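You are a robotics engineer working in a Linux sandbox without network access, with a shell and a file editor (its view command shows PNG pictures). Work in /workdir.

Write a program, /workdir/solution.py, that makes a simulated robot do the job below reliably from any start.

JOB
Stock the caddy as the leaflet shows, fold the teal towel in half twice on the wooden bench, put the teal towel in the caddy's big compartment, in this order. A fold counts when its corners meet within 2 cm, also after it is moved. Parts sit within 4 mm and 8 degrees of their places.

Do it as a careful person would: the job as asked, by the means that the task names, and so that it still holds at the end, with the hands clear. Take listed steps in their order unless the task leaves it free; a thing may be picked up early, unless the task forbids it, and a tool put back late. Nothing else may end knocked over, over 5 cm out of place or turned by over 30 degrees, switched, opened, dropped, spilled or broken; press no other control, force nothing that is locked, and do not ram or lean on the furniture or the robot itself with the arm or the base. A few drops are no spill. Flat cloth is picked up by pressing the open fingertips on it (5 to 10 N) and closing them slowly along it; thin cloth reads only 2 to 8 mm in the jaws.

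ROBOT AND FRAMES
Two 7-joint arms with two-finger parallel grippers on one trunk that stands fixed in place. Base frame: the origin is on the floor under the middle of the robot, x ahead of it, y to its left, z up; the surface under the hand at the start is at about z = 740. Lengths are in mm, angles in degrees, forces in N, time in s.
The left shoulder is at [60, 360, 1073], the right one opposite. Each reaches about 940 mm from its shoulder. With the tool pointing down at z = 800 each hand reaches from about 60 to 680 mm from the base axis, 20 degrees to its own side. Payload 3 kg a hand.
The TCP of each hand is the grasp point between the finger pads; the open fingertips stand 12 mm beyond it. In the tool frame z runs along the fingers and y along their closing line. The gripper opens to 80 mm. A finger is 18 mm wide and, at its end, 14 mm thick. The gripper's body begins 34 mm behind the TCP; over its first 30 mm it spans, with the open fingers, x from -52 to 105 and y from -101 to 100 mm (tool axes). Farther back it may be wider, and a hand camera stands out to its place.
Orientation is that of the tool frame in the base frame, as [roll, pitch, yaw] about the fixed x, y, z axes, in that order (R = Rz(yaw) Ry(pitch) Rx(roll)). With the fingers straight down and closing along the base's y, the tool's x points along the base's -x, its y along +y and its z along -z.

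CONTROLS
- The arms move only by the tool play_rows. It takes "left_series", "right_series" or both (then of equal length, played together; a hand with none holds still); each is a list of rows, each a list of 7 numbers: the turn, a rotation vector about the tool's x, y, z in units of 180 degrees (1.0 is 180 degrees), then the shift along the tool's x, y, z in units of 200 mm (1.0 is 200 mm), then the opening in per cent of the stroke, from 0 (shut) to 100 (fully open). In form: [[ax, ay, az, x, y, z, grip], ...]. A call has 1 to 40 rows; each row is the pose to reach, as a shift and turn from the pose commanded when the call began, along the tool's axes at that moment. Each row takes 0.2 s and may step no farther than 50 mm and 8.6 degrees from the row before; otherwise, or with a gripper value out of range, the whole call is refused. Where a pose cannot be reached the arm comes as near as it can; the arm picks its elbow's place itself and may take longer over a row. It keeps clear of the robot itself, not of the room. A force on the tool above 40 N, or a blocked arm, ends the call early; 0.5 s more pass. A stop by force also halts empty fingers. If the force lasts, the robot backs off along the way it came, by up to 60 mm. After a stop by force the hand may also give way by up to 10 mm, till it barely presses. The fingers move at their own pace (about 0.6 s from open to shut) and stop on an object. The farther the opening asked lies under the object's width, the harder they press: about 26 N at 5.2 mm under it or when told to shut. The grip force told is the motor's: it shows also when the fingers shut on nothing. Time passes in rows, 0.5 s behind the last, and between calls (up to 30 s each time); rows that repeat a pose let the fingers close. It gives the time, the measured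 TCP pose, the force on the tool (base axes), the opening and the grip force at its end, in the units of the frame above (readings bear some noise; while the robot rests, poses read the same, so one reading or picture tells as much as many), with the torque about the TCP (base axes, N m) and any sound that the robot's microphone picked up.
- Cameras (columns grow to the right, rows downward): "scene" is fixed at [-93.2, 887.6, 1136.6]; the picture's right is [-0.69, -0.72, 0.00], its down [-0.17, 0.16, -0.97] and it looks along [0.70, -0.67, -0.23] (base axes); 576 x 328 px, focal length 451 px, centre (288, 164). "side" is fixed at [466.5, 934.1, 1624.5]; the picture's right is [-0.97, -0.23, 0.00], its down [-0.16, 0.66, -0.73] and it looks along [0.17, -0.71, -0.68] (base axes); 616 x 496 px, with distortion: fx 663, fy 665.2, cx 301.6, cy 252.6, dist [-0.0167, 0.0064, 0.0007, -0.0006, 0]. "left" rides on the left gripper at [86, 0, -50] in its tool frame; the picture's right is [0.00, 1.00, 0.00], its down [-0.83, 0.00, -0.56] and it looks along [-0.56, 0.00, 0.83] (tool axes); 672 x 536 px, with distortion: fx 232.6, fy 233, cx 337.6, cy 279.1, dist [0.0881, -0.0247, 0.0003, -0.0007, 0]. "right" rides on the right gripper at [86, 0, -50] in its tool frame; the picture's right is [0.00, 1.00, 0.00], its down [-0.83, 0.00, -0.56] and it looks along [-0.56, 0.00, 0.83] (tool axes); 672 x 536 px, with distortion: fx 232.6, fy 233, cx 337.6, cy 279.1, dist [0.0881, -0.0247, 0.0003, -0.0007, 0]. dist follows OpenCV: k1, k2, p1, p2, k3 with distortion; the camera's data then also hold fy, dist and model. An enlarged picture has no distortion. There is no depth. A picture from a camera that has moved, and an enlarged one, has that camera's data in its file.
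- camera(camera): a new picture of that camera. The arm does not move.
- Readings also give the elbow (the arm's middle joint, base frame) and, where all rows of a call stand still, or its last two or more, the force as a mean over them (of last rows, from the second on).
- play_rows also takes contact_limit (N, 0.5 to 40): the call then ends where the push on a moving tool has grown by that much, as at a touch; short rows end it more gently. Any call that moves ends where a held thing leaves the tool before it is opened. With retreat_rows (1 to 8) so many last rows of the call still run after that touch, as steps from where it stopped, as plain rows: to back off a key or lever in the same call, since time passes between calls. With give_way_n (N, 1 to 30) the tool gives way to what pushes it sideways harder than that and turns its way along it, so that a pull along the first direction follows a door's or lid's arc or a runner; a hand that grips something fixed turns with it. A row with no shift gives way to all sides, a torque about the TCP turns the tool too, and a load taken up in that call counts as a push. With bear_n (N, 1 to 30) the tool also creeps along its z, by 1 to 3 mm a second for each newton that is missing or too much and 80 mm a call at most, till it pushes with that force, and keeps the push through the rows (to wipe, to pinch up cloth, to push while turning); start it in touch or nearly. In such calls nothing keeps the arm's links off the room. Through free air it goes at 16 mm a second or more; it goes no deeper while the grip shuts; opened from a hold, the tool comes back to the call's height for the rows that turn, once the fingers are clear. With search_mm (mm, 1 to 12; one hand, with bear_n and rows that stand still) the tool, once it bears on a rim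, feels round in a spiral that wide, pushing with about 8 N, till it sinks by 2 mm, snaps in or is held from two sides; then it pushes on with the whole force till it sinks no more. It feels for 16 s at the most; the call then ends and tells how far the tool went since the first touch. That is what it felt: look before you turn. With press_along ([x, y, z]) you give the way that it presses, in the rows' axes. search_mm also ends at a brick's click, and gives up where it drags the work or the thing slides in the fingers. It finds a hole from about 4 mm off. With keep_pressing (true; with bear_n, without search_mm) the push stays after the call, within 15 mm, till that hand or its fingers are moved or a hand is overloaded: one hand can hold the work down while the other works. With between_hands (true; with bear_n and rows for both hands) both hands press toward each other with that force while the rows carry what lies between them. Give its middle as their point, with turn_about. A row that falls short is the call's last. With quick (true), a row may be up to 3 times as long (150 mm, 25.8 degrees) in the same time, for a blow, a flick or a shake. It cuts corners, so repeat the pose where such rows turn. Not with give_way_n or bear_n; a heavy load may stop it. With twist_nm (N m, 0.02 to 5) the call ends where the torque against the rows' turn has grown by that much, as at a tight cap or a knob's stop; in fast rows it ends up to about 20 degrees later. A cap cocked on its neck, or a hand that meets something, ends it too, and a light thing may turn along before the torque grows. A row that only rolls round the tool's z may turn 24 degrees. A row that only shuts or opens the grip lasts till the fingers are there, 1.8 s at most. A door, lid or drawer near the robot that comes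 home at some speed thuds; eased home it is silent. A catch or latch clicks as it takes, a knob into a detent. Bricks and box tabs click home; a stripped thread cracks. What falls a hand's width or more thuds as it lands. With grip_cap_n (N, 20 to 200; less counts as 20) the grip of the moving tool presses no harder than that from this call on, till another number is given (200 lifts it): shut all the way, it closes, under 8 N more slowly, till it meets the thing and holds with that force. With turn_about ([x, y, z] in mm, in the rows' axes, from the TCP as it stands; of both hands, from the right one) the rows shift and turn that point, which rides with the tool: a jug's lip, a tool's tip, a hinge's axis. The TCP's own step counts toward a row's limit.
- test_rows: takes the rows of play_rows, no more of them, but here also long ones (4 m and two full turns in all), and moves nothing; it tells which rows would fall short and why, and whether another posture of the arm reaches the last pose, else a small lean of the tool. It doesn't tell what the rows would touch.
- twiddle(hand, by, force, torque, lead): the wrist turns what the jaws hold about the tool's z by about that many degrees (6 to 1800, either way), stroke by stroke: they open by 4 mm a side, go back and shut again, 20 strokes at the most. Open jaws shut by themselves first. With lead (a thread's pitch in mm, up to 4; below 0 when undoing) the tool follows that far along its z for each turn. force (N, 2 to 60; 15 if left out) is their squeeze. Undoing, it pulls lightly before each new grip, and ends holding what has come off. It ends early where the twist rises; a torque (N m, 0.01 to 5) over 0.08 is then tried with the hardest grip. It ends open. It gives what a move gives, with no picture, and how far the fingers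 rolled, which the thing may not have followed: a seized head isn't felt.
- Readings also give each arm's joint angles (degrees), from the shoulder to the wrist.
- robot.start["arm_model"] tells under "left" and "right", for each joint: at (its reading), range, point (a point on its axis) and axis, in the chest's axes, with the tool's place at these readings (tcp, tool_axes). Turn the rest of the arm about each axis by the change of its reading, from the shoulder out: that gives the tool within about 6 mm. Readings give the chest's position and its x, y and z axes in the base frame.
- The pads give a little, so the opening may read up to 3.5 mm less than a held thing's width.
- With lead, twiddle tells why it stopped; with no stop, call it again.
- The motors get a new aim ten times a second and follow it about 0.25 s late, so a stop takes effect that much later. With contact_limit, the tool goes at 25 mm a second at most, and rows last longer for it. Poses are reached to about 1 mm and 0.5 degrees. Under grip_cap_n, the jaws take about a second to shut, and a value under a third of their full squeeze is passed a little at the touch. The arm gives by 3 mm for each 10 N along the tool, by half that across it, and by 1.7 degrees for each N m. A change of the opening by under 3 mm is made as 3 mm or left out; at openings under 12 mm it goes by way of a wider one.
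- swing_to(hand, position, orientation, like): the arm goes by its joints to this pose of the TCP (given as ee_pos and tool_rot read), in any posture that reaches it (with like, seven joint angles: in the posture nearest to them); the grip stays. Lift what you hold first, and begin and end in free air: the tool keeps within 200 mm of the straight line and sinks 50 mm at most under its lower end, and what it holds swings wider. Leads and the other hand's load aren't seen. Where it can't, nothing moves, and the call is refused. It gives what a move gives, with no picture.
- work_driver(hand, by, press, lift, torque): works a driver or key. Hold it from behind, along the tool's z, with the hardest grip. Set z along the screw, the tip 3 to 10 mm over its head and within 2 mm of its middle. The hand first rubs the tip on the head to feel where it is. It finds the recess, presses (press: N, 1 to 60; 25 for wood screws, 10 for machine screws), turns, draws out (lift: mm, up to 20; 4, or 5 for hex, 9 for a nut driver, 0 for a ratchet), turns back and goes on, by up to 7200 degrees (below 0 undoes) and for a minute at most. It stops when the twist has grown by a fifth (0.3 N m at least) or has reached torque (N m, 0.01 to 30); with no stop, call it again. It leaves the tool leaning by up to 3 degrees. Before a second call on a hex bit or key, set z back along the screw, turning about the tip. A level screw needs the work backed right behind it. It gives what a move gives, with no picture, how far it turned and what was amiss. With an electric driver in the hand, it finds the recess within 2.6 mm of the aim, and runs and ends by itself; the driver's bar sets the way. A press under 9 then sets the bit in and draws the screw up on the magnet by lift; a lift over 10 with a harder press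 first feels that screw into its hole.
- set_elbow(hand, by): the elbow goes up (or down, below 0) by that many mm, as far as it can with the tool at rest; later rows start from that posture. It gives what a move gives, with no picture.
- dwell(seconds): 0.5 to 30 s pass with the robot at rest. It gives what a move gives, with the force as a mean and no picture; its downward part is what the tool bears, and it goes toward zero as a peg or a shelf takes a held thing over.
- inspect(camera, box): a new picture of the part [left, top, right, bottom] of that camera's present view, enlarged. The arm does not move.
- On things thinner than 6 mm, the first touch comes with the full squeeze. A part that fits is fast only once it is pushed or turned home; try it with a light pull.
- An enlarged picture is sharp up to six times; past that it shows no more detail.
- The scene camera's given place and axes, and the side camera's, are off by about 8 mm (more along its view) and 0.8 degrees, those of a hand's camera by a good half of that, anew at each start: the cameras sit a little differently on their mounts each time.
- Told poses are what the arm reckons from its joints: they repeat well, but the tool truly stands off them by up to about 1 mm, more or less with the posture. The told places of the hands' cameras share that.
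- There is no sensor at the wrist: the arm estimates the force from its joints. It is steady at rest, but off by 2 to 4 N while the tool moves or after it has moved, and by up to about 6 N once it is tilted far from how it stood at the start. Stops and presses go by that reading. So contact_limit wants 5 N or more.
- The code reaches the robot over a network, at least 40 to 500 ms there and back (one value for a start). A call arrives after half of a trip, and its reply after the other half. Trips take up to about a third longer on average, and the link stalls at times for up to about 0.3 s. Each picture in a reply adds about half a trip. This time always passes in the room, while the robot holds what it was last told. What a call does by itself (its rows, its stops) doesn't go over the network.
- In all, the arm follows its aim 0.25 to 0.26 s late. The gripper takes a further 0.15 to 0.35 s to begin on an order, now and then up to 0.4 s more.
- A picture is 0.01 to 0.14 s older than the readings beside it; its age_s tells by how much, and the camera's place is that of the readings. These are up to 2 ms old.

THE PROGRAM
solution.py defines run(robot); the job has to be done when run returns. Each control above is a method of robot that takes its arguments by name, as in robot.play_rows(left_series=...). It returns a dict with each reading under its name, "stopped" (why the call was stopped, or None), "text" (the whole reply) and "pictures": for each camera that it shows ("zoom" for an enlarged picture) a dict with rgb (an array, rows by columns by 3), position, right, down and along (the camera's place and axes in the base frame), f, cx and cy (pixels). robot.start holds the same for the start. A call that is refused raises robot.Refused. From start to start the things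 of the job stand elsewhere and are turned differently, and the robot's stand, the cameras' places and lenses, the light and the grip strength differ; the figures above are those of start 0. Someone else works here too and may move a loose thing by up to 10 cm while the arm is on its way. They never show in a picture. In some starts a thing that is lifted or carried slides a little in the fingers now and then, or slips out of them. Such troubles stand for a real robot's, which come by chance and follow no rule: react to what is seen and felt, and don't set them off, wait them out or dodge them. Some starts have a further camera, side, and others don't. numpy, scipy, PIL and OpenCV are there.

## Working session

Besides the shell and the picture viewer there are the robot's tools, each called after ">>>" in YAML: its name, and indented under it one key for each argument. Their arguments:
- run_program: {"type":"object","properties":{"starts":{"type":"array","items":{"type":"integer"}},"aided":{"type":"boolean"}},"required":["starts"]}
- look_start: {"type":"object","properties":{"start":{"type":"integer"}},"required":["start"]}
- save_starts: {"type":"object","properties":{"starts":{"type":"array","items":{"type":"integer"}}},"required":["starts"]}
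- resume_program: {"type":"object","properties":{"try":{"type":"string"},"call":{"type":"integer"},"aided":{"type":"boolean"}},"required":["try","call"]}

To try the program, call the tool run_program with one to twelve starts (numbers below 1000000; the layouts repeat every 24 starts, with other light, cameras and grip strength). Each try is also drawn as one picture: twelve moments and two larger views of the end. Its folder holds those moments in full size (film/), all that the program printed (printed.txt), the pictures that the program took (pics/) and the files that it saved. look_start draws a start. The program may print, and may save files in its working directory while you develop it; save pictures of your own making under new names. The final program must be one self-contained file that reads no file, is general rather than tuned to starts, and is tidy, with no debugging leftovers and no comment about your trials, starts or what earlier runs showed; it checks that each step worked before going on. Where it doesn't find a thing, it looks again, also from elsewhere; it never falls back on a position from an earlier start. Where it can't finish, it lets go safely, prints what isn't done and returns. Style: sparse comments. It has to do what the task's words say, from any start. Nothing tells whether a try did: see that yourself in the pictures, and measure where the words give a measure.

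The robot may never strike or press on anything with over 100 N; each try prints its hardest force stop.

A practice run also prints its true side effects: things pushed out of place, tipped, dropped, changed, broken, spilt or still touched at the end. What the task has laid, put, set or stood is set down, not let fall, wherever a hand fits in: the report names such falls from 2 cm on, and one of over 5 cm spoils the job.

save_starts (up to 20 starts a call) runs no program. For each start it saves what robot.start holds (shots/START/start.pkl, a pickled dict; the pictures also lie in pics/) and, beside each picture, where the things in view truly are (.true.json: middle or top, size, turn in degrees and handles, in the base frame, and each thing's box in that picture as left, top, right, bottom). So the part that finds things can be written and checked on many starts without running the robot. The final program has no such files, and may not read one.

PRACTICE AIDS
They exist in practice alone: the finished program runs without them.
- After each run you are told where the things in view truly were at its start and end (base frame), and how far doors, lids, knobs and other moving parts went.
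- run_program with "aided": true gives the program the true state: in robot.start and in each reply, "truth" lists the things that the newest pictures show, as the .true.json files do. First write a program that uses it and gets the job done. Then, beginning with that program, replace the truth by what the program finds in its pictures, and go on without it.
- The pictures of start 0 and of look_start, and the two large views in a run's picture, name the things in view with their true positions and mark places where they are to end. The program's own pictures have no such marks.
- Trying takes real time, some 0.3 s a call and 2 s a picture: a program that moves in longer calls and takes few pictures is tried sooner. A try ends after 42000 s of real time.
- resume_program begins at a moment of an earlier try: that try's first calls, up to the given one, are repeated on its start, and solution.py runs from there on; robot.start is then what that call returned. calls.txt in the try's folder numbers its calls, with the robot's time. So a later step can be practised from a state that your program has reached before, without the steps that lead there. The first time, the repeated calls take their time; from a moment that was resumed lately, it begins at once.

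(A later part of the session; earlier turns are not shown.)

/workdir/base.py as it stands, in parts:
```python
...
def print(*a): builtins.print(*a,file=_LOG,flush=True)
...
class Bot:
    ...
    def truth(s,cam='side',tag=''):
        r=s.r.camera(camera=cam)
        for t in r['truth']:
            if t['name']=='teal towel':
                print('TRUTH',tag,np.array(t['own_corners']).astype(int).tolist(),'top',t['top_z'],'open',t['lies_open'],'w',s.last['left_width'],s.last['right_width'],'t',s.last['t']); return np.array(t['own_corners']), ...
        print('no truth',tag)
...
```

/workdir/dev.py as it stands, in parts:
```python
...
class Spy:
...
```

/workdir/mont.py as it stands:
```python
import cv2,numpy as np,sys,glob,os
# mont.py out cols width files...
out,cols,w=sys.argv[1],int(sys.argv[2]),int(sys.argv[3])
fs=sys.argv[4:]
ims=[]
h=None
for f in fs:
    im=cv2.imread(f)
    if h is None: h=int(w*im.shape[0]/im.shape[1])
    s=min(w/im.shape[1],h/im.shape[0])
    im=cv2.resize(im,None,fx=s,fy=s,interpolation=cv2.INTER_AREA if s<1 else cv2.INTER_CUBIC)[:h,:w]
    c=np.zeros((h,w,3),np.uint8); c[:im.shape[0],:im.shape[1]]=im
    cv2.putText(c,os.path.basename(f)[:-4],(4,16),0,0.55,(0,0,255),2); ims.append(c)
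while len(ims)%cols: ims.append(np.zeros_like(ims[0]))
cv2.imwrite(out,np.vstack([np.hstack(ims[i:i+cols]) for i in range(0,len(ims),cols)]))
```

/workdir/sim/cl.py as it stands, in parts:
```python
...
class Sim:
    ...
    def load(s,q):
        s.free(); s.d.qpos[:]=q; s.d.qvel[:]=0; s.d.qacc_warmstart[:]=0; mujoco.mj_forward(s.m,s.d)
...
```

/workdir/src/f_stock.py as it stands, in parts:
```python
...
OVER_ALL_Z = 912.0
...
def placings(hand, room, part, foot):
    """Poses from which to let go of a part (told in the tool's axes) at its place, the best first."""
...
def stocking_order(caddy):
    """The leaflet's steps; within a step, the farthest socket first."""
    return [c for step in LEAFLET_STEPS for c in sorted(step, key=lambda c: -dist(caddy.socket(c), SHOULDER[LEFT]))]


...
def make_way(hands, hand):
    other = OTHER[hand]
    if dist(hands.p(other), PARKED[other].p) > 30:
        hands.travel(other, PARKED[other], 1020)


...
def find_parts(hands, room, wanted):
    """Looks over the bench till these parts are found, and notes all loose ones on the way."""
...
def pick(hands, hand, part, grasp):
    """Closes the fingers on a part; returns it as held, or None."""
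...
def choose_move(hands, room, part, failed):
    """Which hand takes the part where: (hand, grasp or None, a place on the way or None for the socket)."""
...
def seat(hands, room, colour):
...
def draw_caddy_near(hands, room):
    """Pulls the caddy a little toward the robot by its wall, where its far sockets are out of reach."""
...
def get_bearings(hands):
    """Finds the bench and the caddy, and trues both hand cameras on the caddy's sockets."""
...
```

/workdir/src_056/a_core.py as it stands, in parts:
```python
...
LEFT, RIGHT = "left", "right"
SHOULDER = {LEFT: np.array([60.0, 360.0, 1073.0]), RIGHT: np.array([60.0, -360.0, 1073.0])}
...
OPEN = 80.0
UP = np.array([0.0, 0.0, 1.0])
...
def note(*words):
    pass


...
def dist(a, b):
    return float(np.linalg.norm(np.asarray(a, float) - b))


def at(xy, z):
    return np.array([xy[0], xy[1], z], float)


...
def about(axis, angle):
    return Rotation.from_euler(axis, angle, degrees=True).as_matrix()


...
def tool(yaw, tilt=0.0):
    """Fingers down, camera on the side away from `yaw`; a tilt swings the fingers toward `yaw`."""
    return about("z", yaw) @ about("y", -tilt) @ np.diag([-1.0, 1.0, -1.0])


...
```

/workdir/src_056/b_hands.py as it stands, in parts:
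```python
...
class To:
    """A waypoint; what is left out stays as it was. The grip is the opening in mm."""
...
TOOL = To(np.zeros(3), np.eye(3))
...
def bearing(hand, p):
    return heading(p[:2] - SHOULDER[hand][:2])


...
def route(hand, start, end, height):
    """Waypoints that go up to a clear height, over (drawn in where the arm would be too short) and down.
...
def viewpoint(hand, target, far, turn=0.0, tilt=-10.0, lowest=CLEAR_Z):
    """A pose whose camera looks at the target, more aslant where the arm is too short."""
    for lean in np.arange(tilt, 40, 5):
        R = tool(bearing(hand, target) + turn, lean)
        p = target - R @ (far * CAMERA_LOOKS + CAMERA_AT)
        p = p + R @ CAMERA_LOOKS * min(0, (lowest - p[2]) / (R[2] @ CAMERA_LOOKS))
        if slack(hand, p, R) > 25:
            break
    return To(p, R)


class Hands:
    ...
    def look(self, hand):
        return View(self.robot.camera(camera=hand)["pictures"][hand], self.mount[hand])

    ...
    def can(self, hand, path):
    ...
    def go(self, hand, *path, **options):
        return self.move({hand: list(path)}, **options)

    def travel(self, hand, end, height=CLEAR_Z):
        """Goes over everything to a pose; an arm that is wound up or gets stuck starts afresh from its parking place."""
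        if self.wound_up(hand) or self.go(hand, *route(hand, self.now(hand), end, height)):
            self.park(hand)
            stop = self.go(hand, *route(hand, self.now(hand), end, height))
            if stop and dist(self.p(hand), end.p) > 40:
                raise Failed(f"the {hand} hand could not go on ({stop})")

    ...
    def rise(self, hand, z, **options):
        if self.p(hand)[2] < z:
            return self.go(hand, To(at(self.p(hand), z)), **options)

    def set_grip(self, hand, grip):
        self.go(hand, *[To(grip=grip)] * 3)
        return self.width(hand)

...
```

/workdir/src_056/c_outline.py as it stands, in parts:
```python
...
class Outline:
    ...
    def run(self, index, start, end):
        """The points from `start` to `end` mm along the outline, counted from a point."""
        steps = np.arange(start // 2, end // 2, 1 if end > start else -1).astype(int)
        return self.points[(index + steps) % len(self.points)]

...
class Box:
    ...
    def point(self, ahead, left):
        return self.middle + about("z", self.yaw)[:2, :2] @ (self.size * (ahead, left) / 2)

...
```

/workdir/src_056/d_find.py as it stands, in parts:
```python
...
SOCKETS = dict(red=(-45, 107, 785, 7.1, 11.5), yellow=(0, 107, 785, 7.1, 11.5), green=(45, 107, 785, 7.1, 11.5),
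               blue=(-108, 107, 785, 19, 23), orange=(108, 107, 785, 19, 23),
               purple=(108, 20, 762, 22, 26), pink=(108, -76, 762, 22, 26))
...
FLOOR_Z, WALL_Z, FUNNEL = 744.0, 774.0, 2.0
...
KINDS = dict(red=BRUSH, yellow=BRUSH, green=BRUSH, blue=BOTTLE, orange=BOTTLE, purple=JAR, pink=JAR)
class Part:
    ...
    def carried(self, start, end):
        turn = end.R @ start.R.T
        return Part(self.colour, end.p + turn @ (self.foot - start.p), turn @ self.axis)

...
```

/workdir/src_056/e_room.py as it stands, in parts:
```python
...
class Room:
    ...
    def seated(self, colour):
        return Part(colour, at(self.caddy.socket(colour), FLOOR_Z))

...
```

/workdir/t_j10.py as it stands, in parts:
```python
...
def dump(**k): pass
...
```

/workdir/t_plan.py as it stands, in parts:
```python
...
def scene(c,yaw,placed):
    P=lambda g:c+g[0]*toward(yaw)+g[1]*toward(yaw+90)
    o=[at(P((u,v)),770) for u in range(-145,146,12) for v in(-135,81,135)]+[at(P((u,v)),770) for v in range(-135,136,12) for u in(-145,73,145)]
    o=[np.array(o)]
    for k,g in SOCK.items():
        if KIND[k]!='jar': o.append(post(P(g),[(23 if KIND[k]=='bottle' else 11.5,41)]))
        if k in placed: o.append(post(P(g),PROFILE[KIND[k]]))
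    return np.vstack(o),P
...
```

View /workdir/pics/a.jpg

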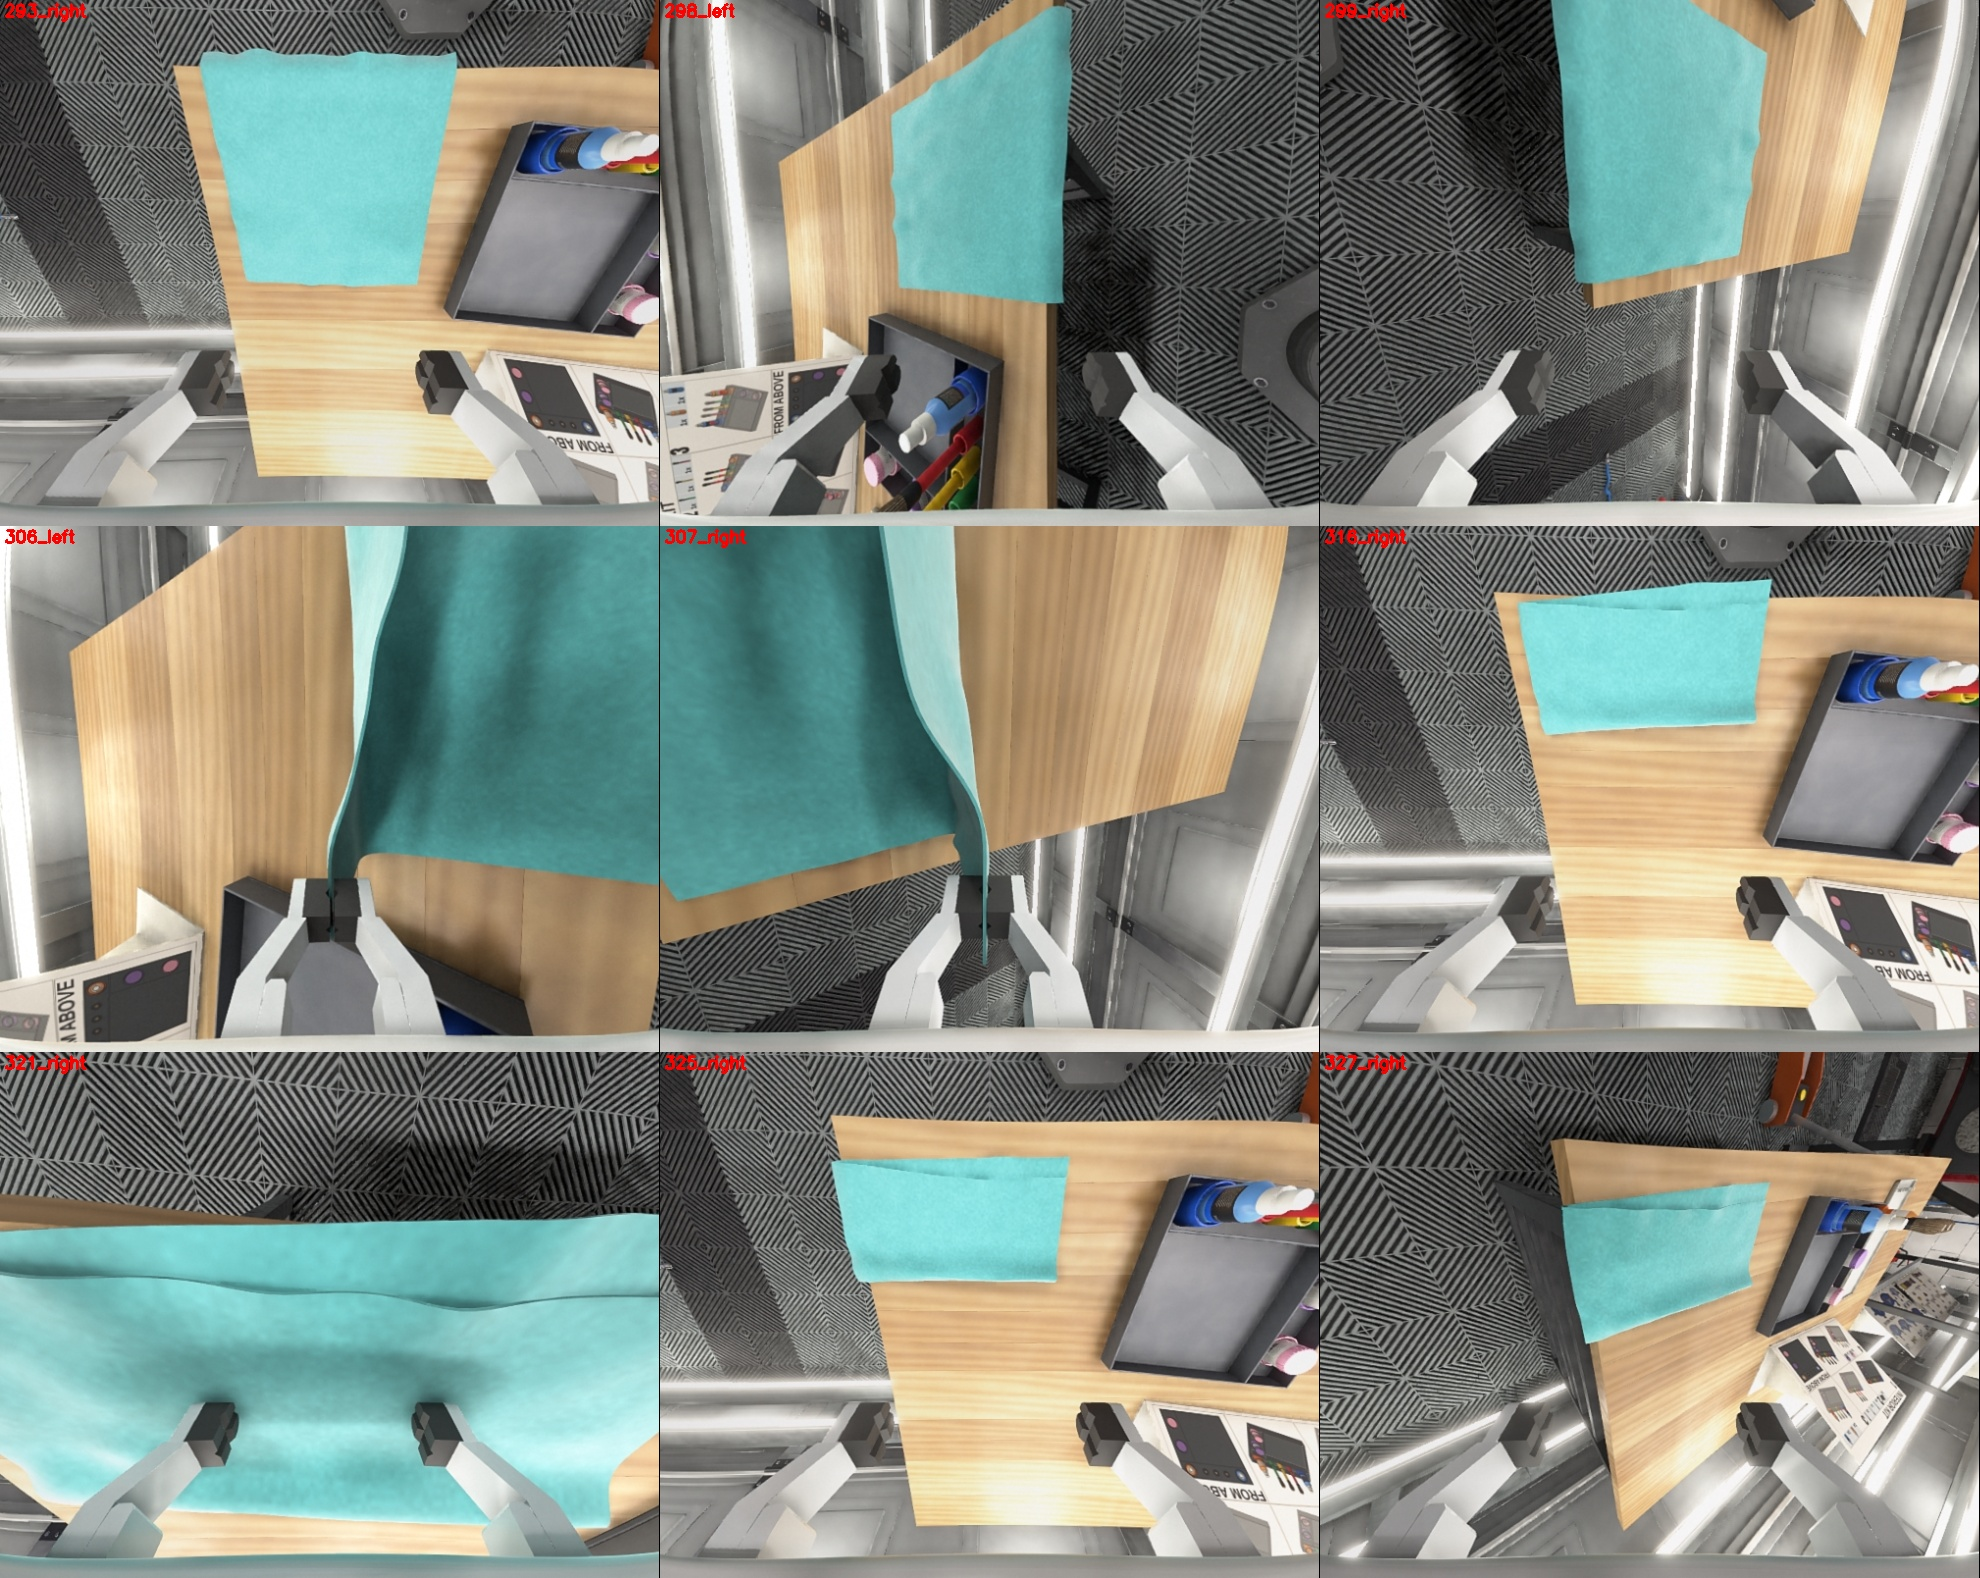

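```bash
cd /workdir && for s in 49 52 54 55 56 57 58 60 62; do echo $s $(grep -A2 "FOLD1" runs/056_start$s/log.txt | tail -2 | cut -c10-130); echo "   " $(grep -B8 FOLD2 runs/056_start$s/log.txt | grep "held\|box" | tail -2| cut -c10-90) $(grep -A1 "FOLD2" runs/056_start$s/log.txt | tail -1 | cut -c24-130); done; python3 - <<'E'
import glob,subprocess,re,json,os
fs=[]
for s in (49,52,54,55,56,57,58,60,62):
    r=f'runs/056_start{s}'
    log=open(r+'/log.txt').read().split('\n')
    k=[i for i,l in enumerate(log) if 'FOLD2' in l][0]
    n_after=sum('TRUTH' in l for l in log[k:])
    fs.append(sorted(glob.glob(r+'/pics/*.png'))[-n_after])
subprocess.run(['python3','mont.py','pics/a.jpg','5','400']+fs)
E
```

```text
49 TRUTH right [[5,330,741],[10,34,741],[9,33,743],[5,325,744]] top 752.0 open 0.51 box [79,184] 0.7 [149,296] 97.9 way [37.6,-57.3]
    box [114,130] 0.2 [149,291] 96.8 way [1.4,-0.7] held [3.8] [-0.8,3.5,9.6] [[42,273,741],[40,260,745],[42,271,744],[42,269,743]] top 759.0 open 0.27
52 TRUTH right [[11,28,743],[7,316,744],[-13,316,741],[12,26,741]] top 759.0 open 0.52 box [68,173] 3.5 [152,298] 95.5 way [56.2,-45.7]
    box [111,131] 1.0 [151,299] 96.2 way [6.8,-3.8] held [2.7] [1,1.8,5] [[45,270,746],[57,280,744],[37,282,742],[45,264,747]] top 775.0 open 0.27
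54 TRUTH right [[19,318,744],[12,26,741],[8,28,742],[22,318,745]] top 756.0 open 0.52 box [87,171] -1.6 [149,296] 97.9 way [23.4,-45.1]
    box [114,130] 0.6 [147,292] 98.4 way [1.9,-1.9] held [3] [-2.2,7.9,10.3] [[42,270,742],[41,268,746],[40,274,744],[46,270,743]] top 772.0 open 0.27
55 TRUTH right [[13,34,741],[11,35,743],[14,327,742],[15,327,741]] top 752.0 open 0.51 box [85,181] -0.4 [149,298] 97.7 way [28.6,-54.5]
    box [116,134] 0.2 [149,287] 96.8 way [-0.2,-1.2] held [2.7] [1.2,1.5,12.1] [[44,271,748],[43,277,747],[43,271,743],[44,270,741]] top 758.0 open 0.27
56 TRUTH right [[10,317,741],[19,23,741],[17,24,742],[12,314,743]] top 752.0 open 0.51 box [87,171] 1.5 [149,297] 97.8 way [32,-44.6]
    box [115,130] 1.0 [150,291] 96.9 way [2.3,-1] held [3.8] [-3.8,2.8,11] [[42,271,741],[41,260,747],[43,270,747],[43,269,743]] top 758.0 open 0.26
57 TRUTH right [[22,332,741],[21,35,741],[21,36,743],[20,329,742]] top 751.0 open 0.51 box [94,185] -0.7 [149,297] 98.0 way [19.2,-58.5]
    box [114,131] 0.6 [150,290] 97.3 way [2.2,-1.1] held [3] [1.7,3.2,12.7] [[42,271,741],[40,268,746],[43,276,747],[40,268,742]] top 757.0 open 0.27
58 TRUTH right [[22,30,741],[21,33,742],[24,325,743],[25,320,741]] top 753.0 open 0.51 box [97,177] -0.6 [149,299] 97.8 way [16.5,-49.8]
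    box [116,131] 0.6 [150,293] 96.9 way [0.6,-0.5] held [3.4] [-0.3,4.7,10.7] [[41,268,747],[42,275,747],[41,273,743],[42,268,741]] top 759.0 open 0.26
60 TRUTH right [[16,327,741],[21,32,741],[24,30,742],[16,320,743]] top 754.0 open 0.51 box [90,178] 1.7 [149,297] 97.4 way [29.9,-51]
    box [116,128] 0.9 [149,298] 96.3 way [1.2,-1.5] held [3.1] [0.1,2.5,13.7] [[44,273,741],[38,266,746],[43,276,744],[44,267,743]] top 757.0 open 0.27
62 TRUTH right [[11,330,744],[11,330,741],[6,34,741],[5,39,743]] top 754.0 open 0.51 box [81,180] -0.9 [150,300] 97.0 way [31.6,-51.7]
    box [116,131] 0.4 [150,295] 97.3 way [0.4,-1.2] held [3.2] [1.1,1.5,3.2] [[43,278,742],[42,277,741],[40,269,745],[41,273,744]] top 755.0 open 0.27
```

View /workdir/pics/a.jpg

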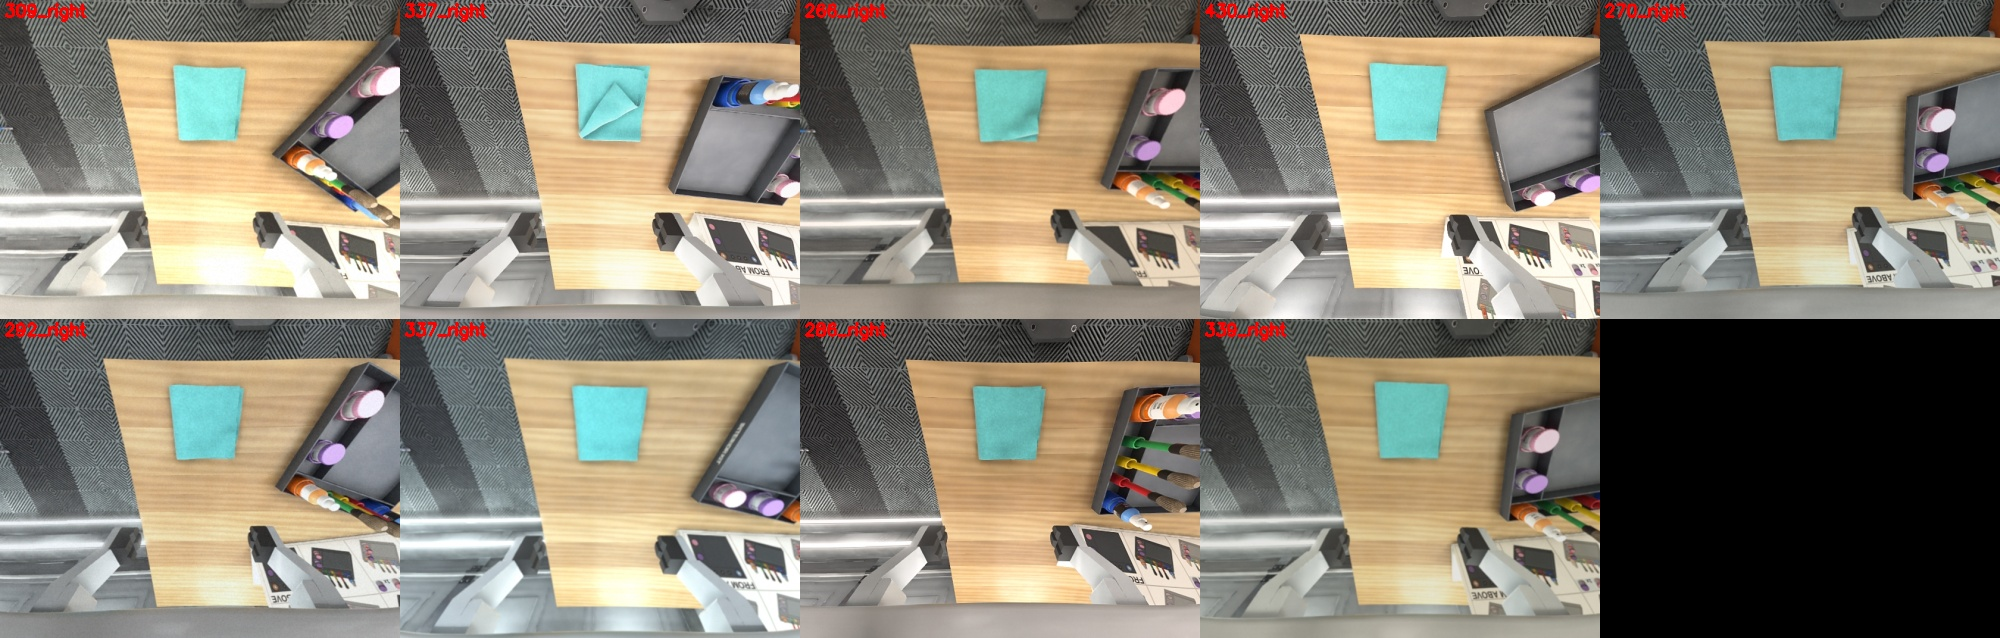

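```bash
cd /workdir; ls runs/056_start50/ ; ls runs/056_start50/pics | tail -8; python3 - <<'E'
import json,pickle,glob
for t in json.load(open(sorted(glob.glob('shots/2/pics/*side.true.json')+glob.glob('shots/2/pics/*scene.true.json'))[0])):
    if 'brush' in t['name'] and 'green' in t['name'] or 'blue' in t['name'] or 'tray' in t['name']: print(t)
o,t=pickle.load(open('runs/051_start47/jaws035.pkl','rb')); print(t)
E
python3 mont.py pics/a.jpg 3 660 $(ls runs/056_start50/pics/*.png | tail -6)
```

```text
calls.txt
film
film.png
log.txt
pics
printed.txt
solution.py
075_left.json
075_left.png
079_left.json
079_left.png
083_left.json
083_left.png
087_left.json
087_left.pngTraceback (most recent call last):
  File "<stdin>", line 3, in <module>
TypeError: string indices must be integers, not 'str'
```

View /workdir/pics/a.jpg

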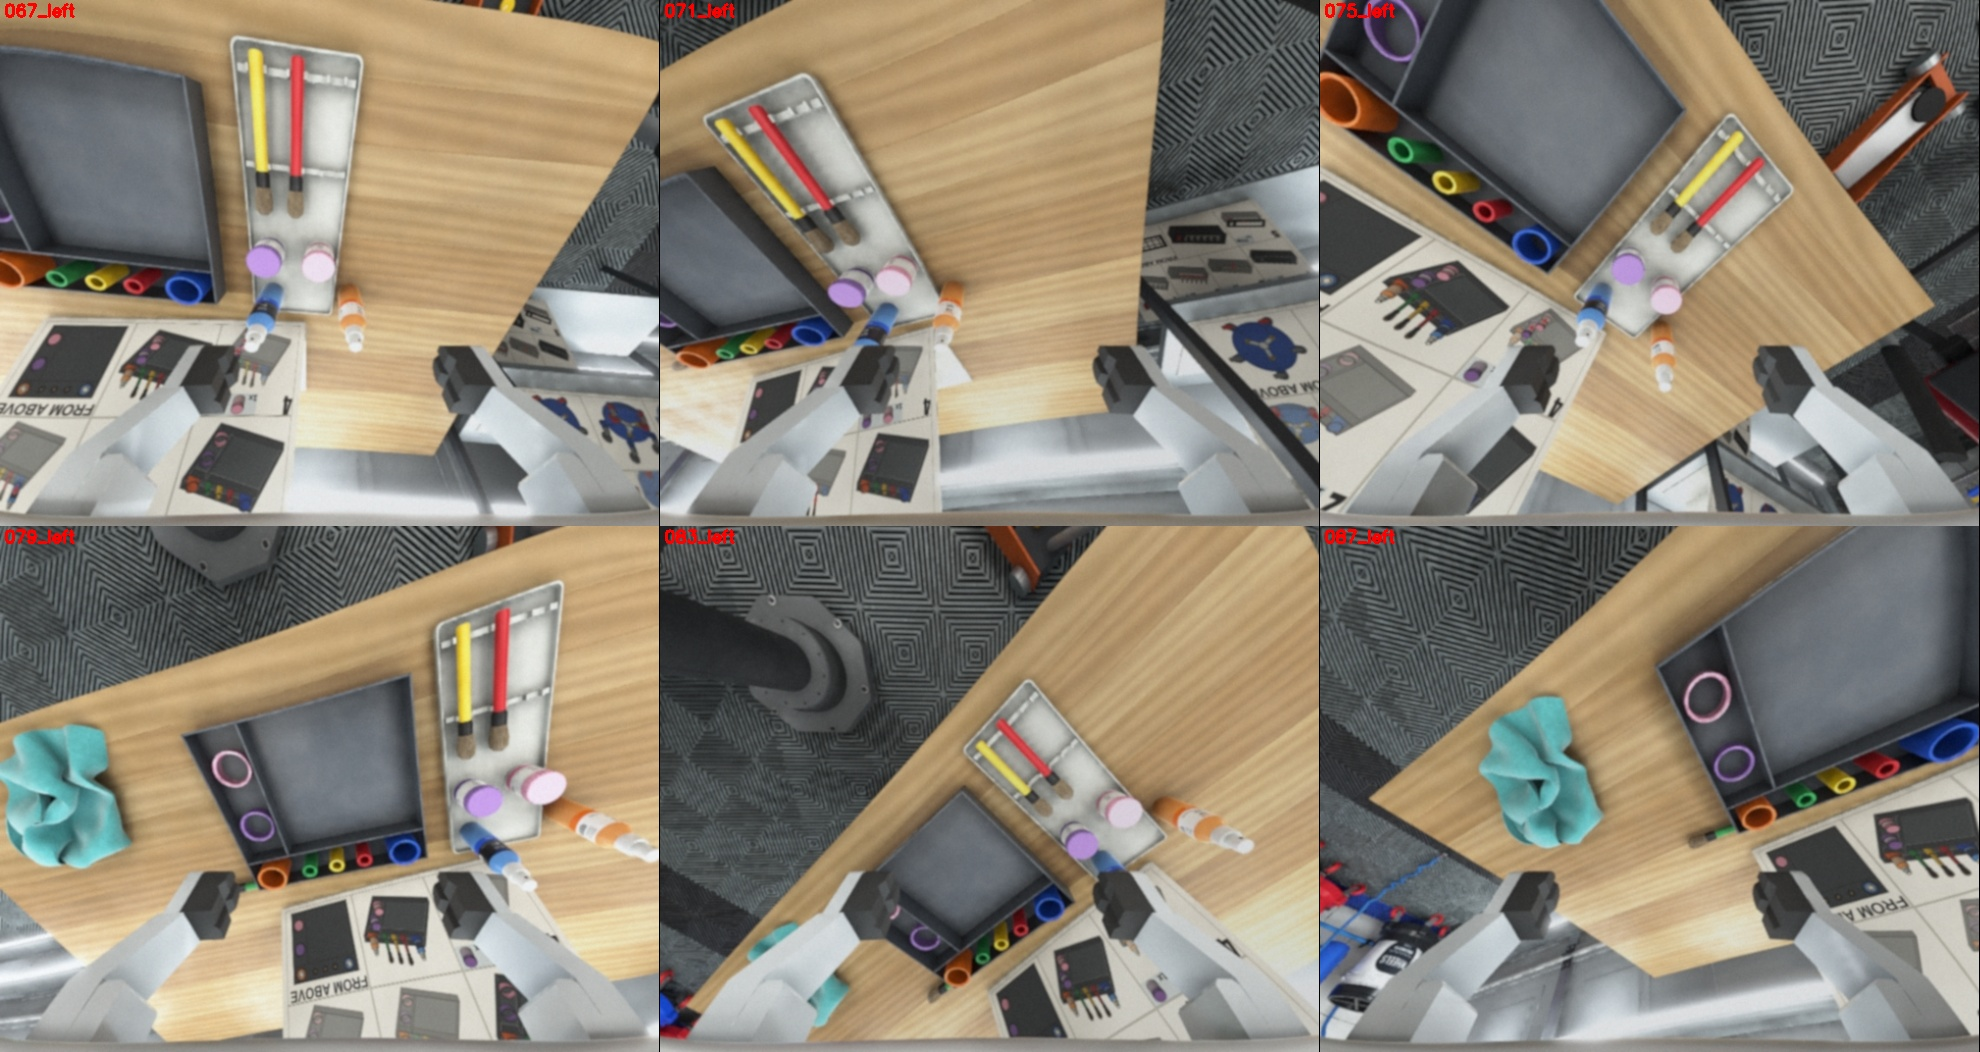

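```bash
cd /workdir && python3 - <<'E'
import json,pickle,glob
o,t=pickle.load(open('runs/051_start47/jaws035.pkl','rb')); print(t)
d=json.load(open(sorted(glob.glob('shots/2/pics/*scene.true.json'))[0])); print(type(d), list(d)[:5])
E
cat tl.py; sed -n '44,47p' runs/056_start50/calls.txt | cut -c1-300;  sed -n '165,166p' runs/056_start69/calls.txt | cut -c1-300; grep -l "left the tool" runs/*/log.txt; grep -h "left the tool" -B3 runs/04[2-6]*/log.txt runs/051*/log.txt | cut -c1-110 | grep -v TRUE
```

```text
{'name': 'red brush', 'centre': [650.0, -46.0, 872.0], 'size': [21.0, 21.0, 154.0], 'yaw': -138.0, 'tilt': 4, 'foot_top_z': [795.0, 950.0]}
<class 'dict'> ['time_s', 'things']
import json,glob,pickle,sys
import numpy as np
def truth(s):
    th={}
    for f in sorted(glob.glob(f'shots/{s}/pics/*.true.json')):
        for t in json.load(open(f))['things']:
            th.setdefault(t['name'],t)
    return th
if __name__=='__main__':
  for s in range(24):
    d=pickle.load(open(f'shots/{s}/start.pkl','rb'))
    print('==',s,list(d['pictures']),d['left_ee_pos'],d['left_tool_rot'],d['right_ee_pos'],d['right_tool_rot'],d['chest position'], 'scene',d['pictures']['scene']['position'], d['pictures']['left']['rgb'].shape, d['pictures']['left']['f'])
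    for n,t in sorted(truth(s).items()):
        print('   ',n,{k:v for k,v in t.items() if k not in('name','box','corners','foot_top_z')})
44 99.2 s play_rows
45 100.0 s play_rows
46 101.4 s play_rows
47 104.4 s swing_to
165 316.0 s play_rows
166 321.8 s play_rows
runs/006_start9/log.txt
runs/009_start14/log.txt
runs/018_start20/log.txt
runs/042_start3/log.txt
runs/045_start1/log.txt
runs/046_start15/log.txt
runs/051_start47/log.txt
runs/056_start50/log.txt
runs/056_start58/log.txt
runs/056_start65/log.txt
runs/056_start69/log.txt
 41  80.7 in hand [-3.9,-1.3,3.2] miss [-2.9,1.9,-27.9]
 43  84.3 stopped stopped in row 6 (left hand): the force on the tool changed by as much as was asked; the com
 43  84.3 sunk 1.4 of 28.0 [-4,0.6,3.7] 11.2
 45  87.6 stopped stopped in row 7 (left hand): the held thing left the tool; the commanded pose is now the me
--
101 189.4 before grasp [908,303,743] [0,2.2,0] clarity 20.0 like 6.0
104 194.4 holds 22.3 [-0.5,0.1,2.9]
106 194.4 hover [-36.2,51.9] early 10.0 merit 7.9
107 196.6 stopped stopped in row 4 (left hand): the held thing left the tool; the commanded pose is now the me
--
177 319.3 before grasp [834,372,744] [-0.2,2.7,0] clarity 20.2 like 7.7
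180 324.7 holds 43.2 [-0.1,0,0]
182 324.7 hover [-104,0] early 0.0 merit 14.0
183 329.6 stopped stopped in row 18 (left hand): the held thing left the tool; the commanded pose is now the m
--
 28  63.4 before grasp [576,234,758] [0,0,0] clarity 26.8 like 10.0
 31  70.3 holds 12.0 [-0.3,-0.2,0.7]
 33  70.3 hover [-93.7,62] early 10.0 merit 9.7
 34  73.5 stopped stopped in row 7 (left hand): the held thing left the tool; the commanded pose is now the me
--
 43  90.2 before grasp [618,223,758] [-0.8,0.1,0] clarity 28.4 like 10.0
 46  96.9 holds 12.0 [-0.2,0.4,-0.2]
 48  96.9 hover [-93.7,62] early 10.0 merit 9.7
 49  99.7 stopped stopped in row 4 (left hand): the held thing left the tool; the commanded pose is now the me
--
205 391.2 before grasp [722,254,744] [-1.3,0,0] clarity 20.6 like 9.7
208 397.2 holds 43.4 [0.1,0.3,-0.1]
210 397.2 hover [-25,0.1] early 0.0 merit 14.0
211 405.6 stopped stopped in row 31 (left hand): the held thing left the tool; the commanded pose is now the m
--
 35  66.3 caddy [-1.6,-1.1] -0.1 aim [-0.6,0.7,0.7] 60.0 miss [-6,10.6,-31.8]
 36  66.3 hover [-61.4,54.9] early 0.0 merit 11.6
 37  69.4 stopped stopped in row 1 (left hand): the held thing left the tool; the commanded pose is now the me
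```

```bash
cd /workdir && grep "left the tool" -B4 -A16 runs/056_start58/log.txt | cut -c1-120 | grep -v "TRUE\|spotted"; echo; grep "left the tool" -A14 runs/045_start1/log.txt | cut -c1-120 | grep -v "TRUE\|spotted" | head -20; ls -d runs/04[3-6]_* | wc -l; grep -h "follow" runs/056*/log.txt | awk '{gsub(/[\[\],]/," "); if ($4*$4+$6*$6>16) print}'
```

```text
 93 202.7 transfer left orange 10.7 refused 0 grasp [-24.3,15] place [8.7,15] 0.0
 95 208.6 before grasp [877,400,743] [0.3,1.3,0] clarity 22.0 like 10.0
 98 214.5 holds 22.3 [-0.2,-0.1,-0.2]
100 214.5 hover [8.7,14.9] early 0.0 merit 10.6
101 217.3 stopped stopped in row 4 (left hand): the held thing left the tool; the commanded pose is now the measured one
103 221.0 caddy votes 5.2
108 227.9 transfer left orange 10.7 refused 0 grasp [-24.4,15] place [8.7,15] 0.0
110 235.4 before grasp [878,398,743] [0.7,1.5,0] clarity 22.4 like 10.0
113 241.3 holds 22.3 [-0.3,0.9,-0.7]
115 241.3 hover [8.7,15.1] early 0.0 merit 9.8
117 246.7 follow [0,0,0] swing 0.0 clar 37.0
117 246.7 caddy [0.4,-0.3] 0.1 aim [-0.1,0,-0] 47.9 miss [-1,0.7,-27.4]
119 253.2 sunk 37.9 of 40.0 [1.3,-2.3,0.9] [27.9,59.5,-13.4,64,5.2,44.1,28.1]
120 253.2 follow [0,0,0] swing 0.0 clar 36.3
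120 253.2 verify [-0,-0.5,-0.1]

107 196.6 stopped stopped in row 4 (left hand): the held thing left the tool; the commanded pose is now the measured one
109 200.5 caddy votes 5.4
114 206.2 transfer left blue 7.7 refused 0 grasp [32.1,52] place [-36.3,52] 0.0
116 211.9 before grasp [905,304,743] [-0.7,1.7,0] clarity 19.6 like 5.3
119 217.1 holds 22.3 [0.4,-0.1,1.9]
121 217.1 hover [-36.3,52.2] early 10.0 merit 6.9
123 222.6 follow [0.8,0,-0.6] swing 0.1 clar 23.3
123 222.6 caddy [0.1,1.9] -0.1 aim [-0.4,0,0.5] 49.2 miss [-1.3,2,-24.9]
125 227.0 stopped stopped in row 5 (left hand): the force on the tool changed by as much as was asked; the commanded pos
125 227.0 sunk 3.5 of 30.0 [-1.5,-0.4,-2.6] [-3.1,73.4,35.5,59.6,-19.3,6.6,-23.1]
--
183 329.6 stopped stopped in row 18 (left hand): the held thing left the tool; the commanded pose is now the measured on
185 331.7 caddy votes 5.5
190 337.5 transfer left pink 14.7 refused 0 grasp [-35.5,0] place [-122,0] 0.0
192 342.2 before grasp [714,155,744] [1.1,-0.2,0] clarity 25.3 like 9.8
195 347.3 holds 42.5 [0.6,-0.2,0.4]
197 347.3 hover [-140,0] early 0.0 merit 14.0
199 353.8 follow [-1.1,0,0.6] swing -0.2 clar 30.5
199 353.8 caddy [0.2,-0.5] -0.0 aim [0.4,0.4,1.5] 43.1 miss [1.3,0.3,-27]
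201 358.8 sunk 16.9 of 17.0 [1.4,-2.2,-2] [2.6,52.3,34.5,93.6,-38.1,46.3,-86.3]
23
 79 157.7 follow  -2.4 0.1 3.7  swing -2.4 clar 32.8
 38  88.6 follow  -3.5 0.1 3.3  swing -2.0 clar 27.6
 86 166.9 follow  -2.3 -0 3.6  swing -2.0 clar 27.3
162 331.6 follow  -17.1 -0.3 -15.2  swing -2.7 clar 22.5
 86 182.7 follow  -2.9 0 5.2  swing -3.6 clar 27.7
 48 105.1 follow  -6.5 -0.1 6.2  swing -3.2 clar 29.7
```

```bash
cd /workdir && grep -B5 -A22 "^162 331.6 follow" runs/056*/log.txt | cut -d- -f2- | cut -c1-140 | grep -v spotted
```

```text
157 318.9 hover [-21.7,30.2] early 0.0 merit 11.7
159 325.9 follow [-0,0,0] swing -0.0 clar 25.7
159 325.9   TRUE tilt 0 err prior [-0.4,-0.8,0] fit [-0.4,-0.8,0] 0.3
159 325.9 caddy [0.8,-0.1] -0.2 aim [-0.2,-0.2,0.4] 62.5 miss [0.1,1,-27.8]
161 331.6 sunk 17.9 of 17.0 [2.8,-4.1,-0.9] [41.2,70.4,-15.5,61,16.1,20.6,4.2]
17.1,-0.3,-15.2] swing -2.7 clar 22.5
162 331.6   TRUE tilt 0 err prior [-0.6,-1,0.2] fit [-16.7,-1.3,-15.6] 2.9
162 331.6 verify [5.6,-1.8,21.8]
167 339.9 in place? pink [1.3,0.1,0] 18.0 9.8
167 339.9 STOCKED pink [44.5,40.2,-18.7,79.3,14.2,57.5,-7.2]
169 339.9 transfer left purple 9.0 refused 0 grasp [72.1,-42] place [-150,-42] 10.0
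171 347.8 before grasp [785,246,744] [-0.2,-0.4,0] clarity 22.4 like 9.3
174 353.7 holds 43.3 [-0.5,-0.4,-0.1]
176 353.7 test left hand would fall short: row 12 (row 12: the arm is stretched; short by 151.0 mm and 274.0 degrees; another posture o
177 353.7 test left hand would fall short: row 12 (row 12: the arm is stretched; short by 151.0 mm and 274.0 degrees; another posture o
178 353.7 test left hand would fall short: row 12 (row 12: the arm is stretched; short by 151.0 mm and 274.0 degrees; another posture o
179 353.7 test left hand would fall short: row 11 (row 11: the arm is stretched; short by 166.0 mm and 273.0 degrees; another posture o
180 353.7 test left hand would fall short: row 12 (row 12: the arm is stretched; short by 136.0 mm and 273.0 degrees; another posture o
181 353.7 test left hand would fall short: row 11 (row 11: the arm is stretched; short by 166.0 mm and 273.0 degrees; another posture o
182 353.7 test left hand would fall short: row 12 (row 12: the arm is stretched; short by 136.0 mm and 273.0 degrees; another posture o
183 353.7 test left hand would fall short: row 12 (row 12: the arm is stretched; short by 136.0 mm and 273.0 degrees; another posture o
184 353.7 test left hand would fall short: row 11 (row 11: the arm is stretched; short by 166.0 mm and 273.0 degrees; another posture o
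191 372.7 caddy votes 5.5
196 379.0 transfer left purple 6.6 refused 0 grasp [-89.9,42] place [29.7,42] 10.0
198 387.0 before grasp [785,246,744] [-1.8,0.2,0] clarity 26.8 like 10.0
201 393.0 holds 42.8 [-0.4,-0.3,0.2]
203 393.0 hover [29.7,41.8] early 10.0 merit 8.4
```

```bash
cd /workdir && python3 - <<'E'
p='src/b_hands.py'; s=open(p).read()
s=s.replace('''    for lean in np.arange(tilt, 40, 5):
        R = tool(bearing(hand, target) + turn, lean)''','''    for lean in np.arange(tilt, 40, 5) if abs(turn) < 120 else np.arange(tilt, -56, -5):
        R = tool(bearing(hand, target) + turn, lean)''')
open(p,'w').write(s)
E
cat > q21.py <<'E'
import pickle
def around(hands, xy, rec):
    hand = min(SHOULDER, key=lambda h: dist(SHOULDER[h][:2], xy) - 60 * (h == LEFT))
    make_way(hands, hand); s = 1 if hand == LEFT else -1
    for turn, tilt in ((60, -10), (0, -15), (-80, -10), (-180, -25)):
        try:
            hands.travel(hand, viewpoint(hand, at(xy, 760), 300, s * turn, tilt, 975), 975)
            hands.set_grip(hand, OPEN)
            v = hands.look(hand); rec.append((vars(v), hands.now(hand).p, hands.R(hand)))
            note("view", turn, v.eye - at(xy, 760))
        except Failed as e: note("VIEWFAIL", turn, e)
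def run(robot):
    global DEV_TOWEL
    DEV_TOWEL = False
    robot = Spy(robot); hands = Hands(robot)
    room = get_bearings(hands)
    rng = np.random.default_rng(int(hands.mount[LEFT][0] * 1e6) % 100000)
    find_parts(hands, room, KINDS); draw_caddy_near(hands, room)
    par = rng.integers(2); out = []
    for i, colour in enumerate(stocking_order(room.caddy)):
        try:
            if (i + par) % 2 and colour != "pink":
                seat(hands, room, colour); continue
            part = room.parts[colour]
            hand, grasp, stop = choose_move(hands, room, part, [])
            make_way(hands, hand)
            held = grasp and pick(hands, hand, part, grasp)
            if not held: continue
            now = hands.now(hand); foot = room.seated(colour).foot if stop is None else stop
            for _, place in placings(hand, room, held.part, foot)[:8]:
                lowered = held.part.carried(TOOL, place).foot[2] - foot[2]
                path = route(hand, now, To(place.p + (SOCKETS[colour][2] - FLOOR_Z + 28 - lowered) * UP, place.R), OVER_ALL_Z + part.kind.held_at)
                if hands.can(hand, path): break
            steps = hands.steps({hand: path}, 36, 7.5)[hand]
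            k = min(int(len(steps) * rng.uniform(0.1, 1.15)), len(steps) - 1)
            for w in steps[max(k - 2, 0):]: w.grip = part.kind.opening
            hands.go(hand, *steps[:k + 1], To(), To(), To(), step=50, turn=8.5)
            hands.robot.dwell(seconds=1.5)
            lost = held.part.carried(TOOL, hands.now(hand)).point(40)
            del room.parts[colour]
            hands.rise(hand, 1000)
            first, second = [], []
            name = colour + " " + part.kind.name; robot.truth.pop(name, None)
            around(hands, lost[:2], first); robot.camera(camera="scene")
            t = robot.truth.get(name)
            if t and dist(t["centre"][:2], lost[:2]) > 90 and t["centre"][2] > 700: around(hands, np.array(t["centre"][:2]), second)
            t = robot.truth.get(name)
            note("DROP", colour, k, "of", len(steps), "lost", lost, "->", t and t["centre"], t and t["tilt"], "in caddy", t and (np.array(t["centre"][:2]) - room.caddy.xy) @ about("z", room.caddy.yaw)[:2, :2])
            out.append(dict(colour=colour, lost=lost, truth=t, first=first, second=second, caddy=(room.caddy.xy, room.caddy.yaw), stocked=list(room.stocked), corner=room.corner,
                            parts={c: (p.foot, p.axis) for c, p in room.parts.items()}, call=robot.n, all=dict(robot.truth)))
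            pickle.dump(out, open("drops.pkl", "wb"))
        except (Failed, robot.Refused) as e:
            note("FAILED", colour, e)
E
./build.sh q21.py
```

```text
(no output)
```

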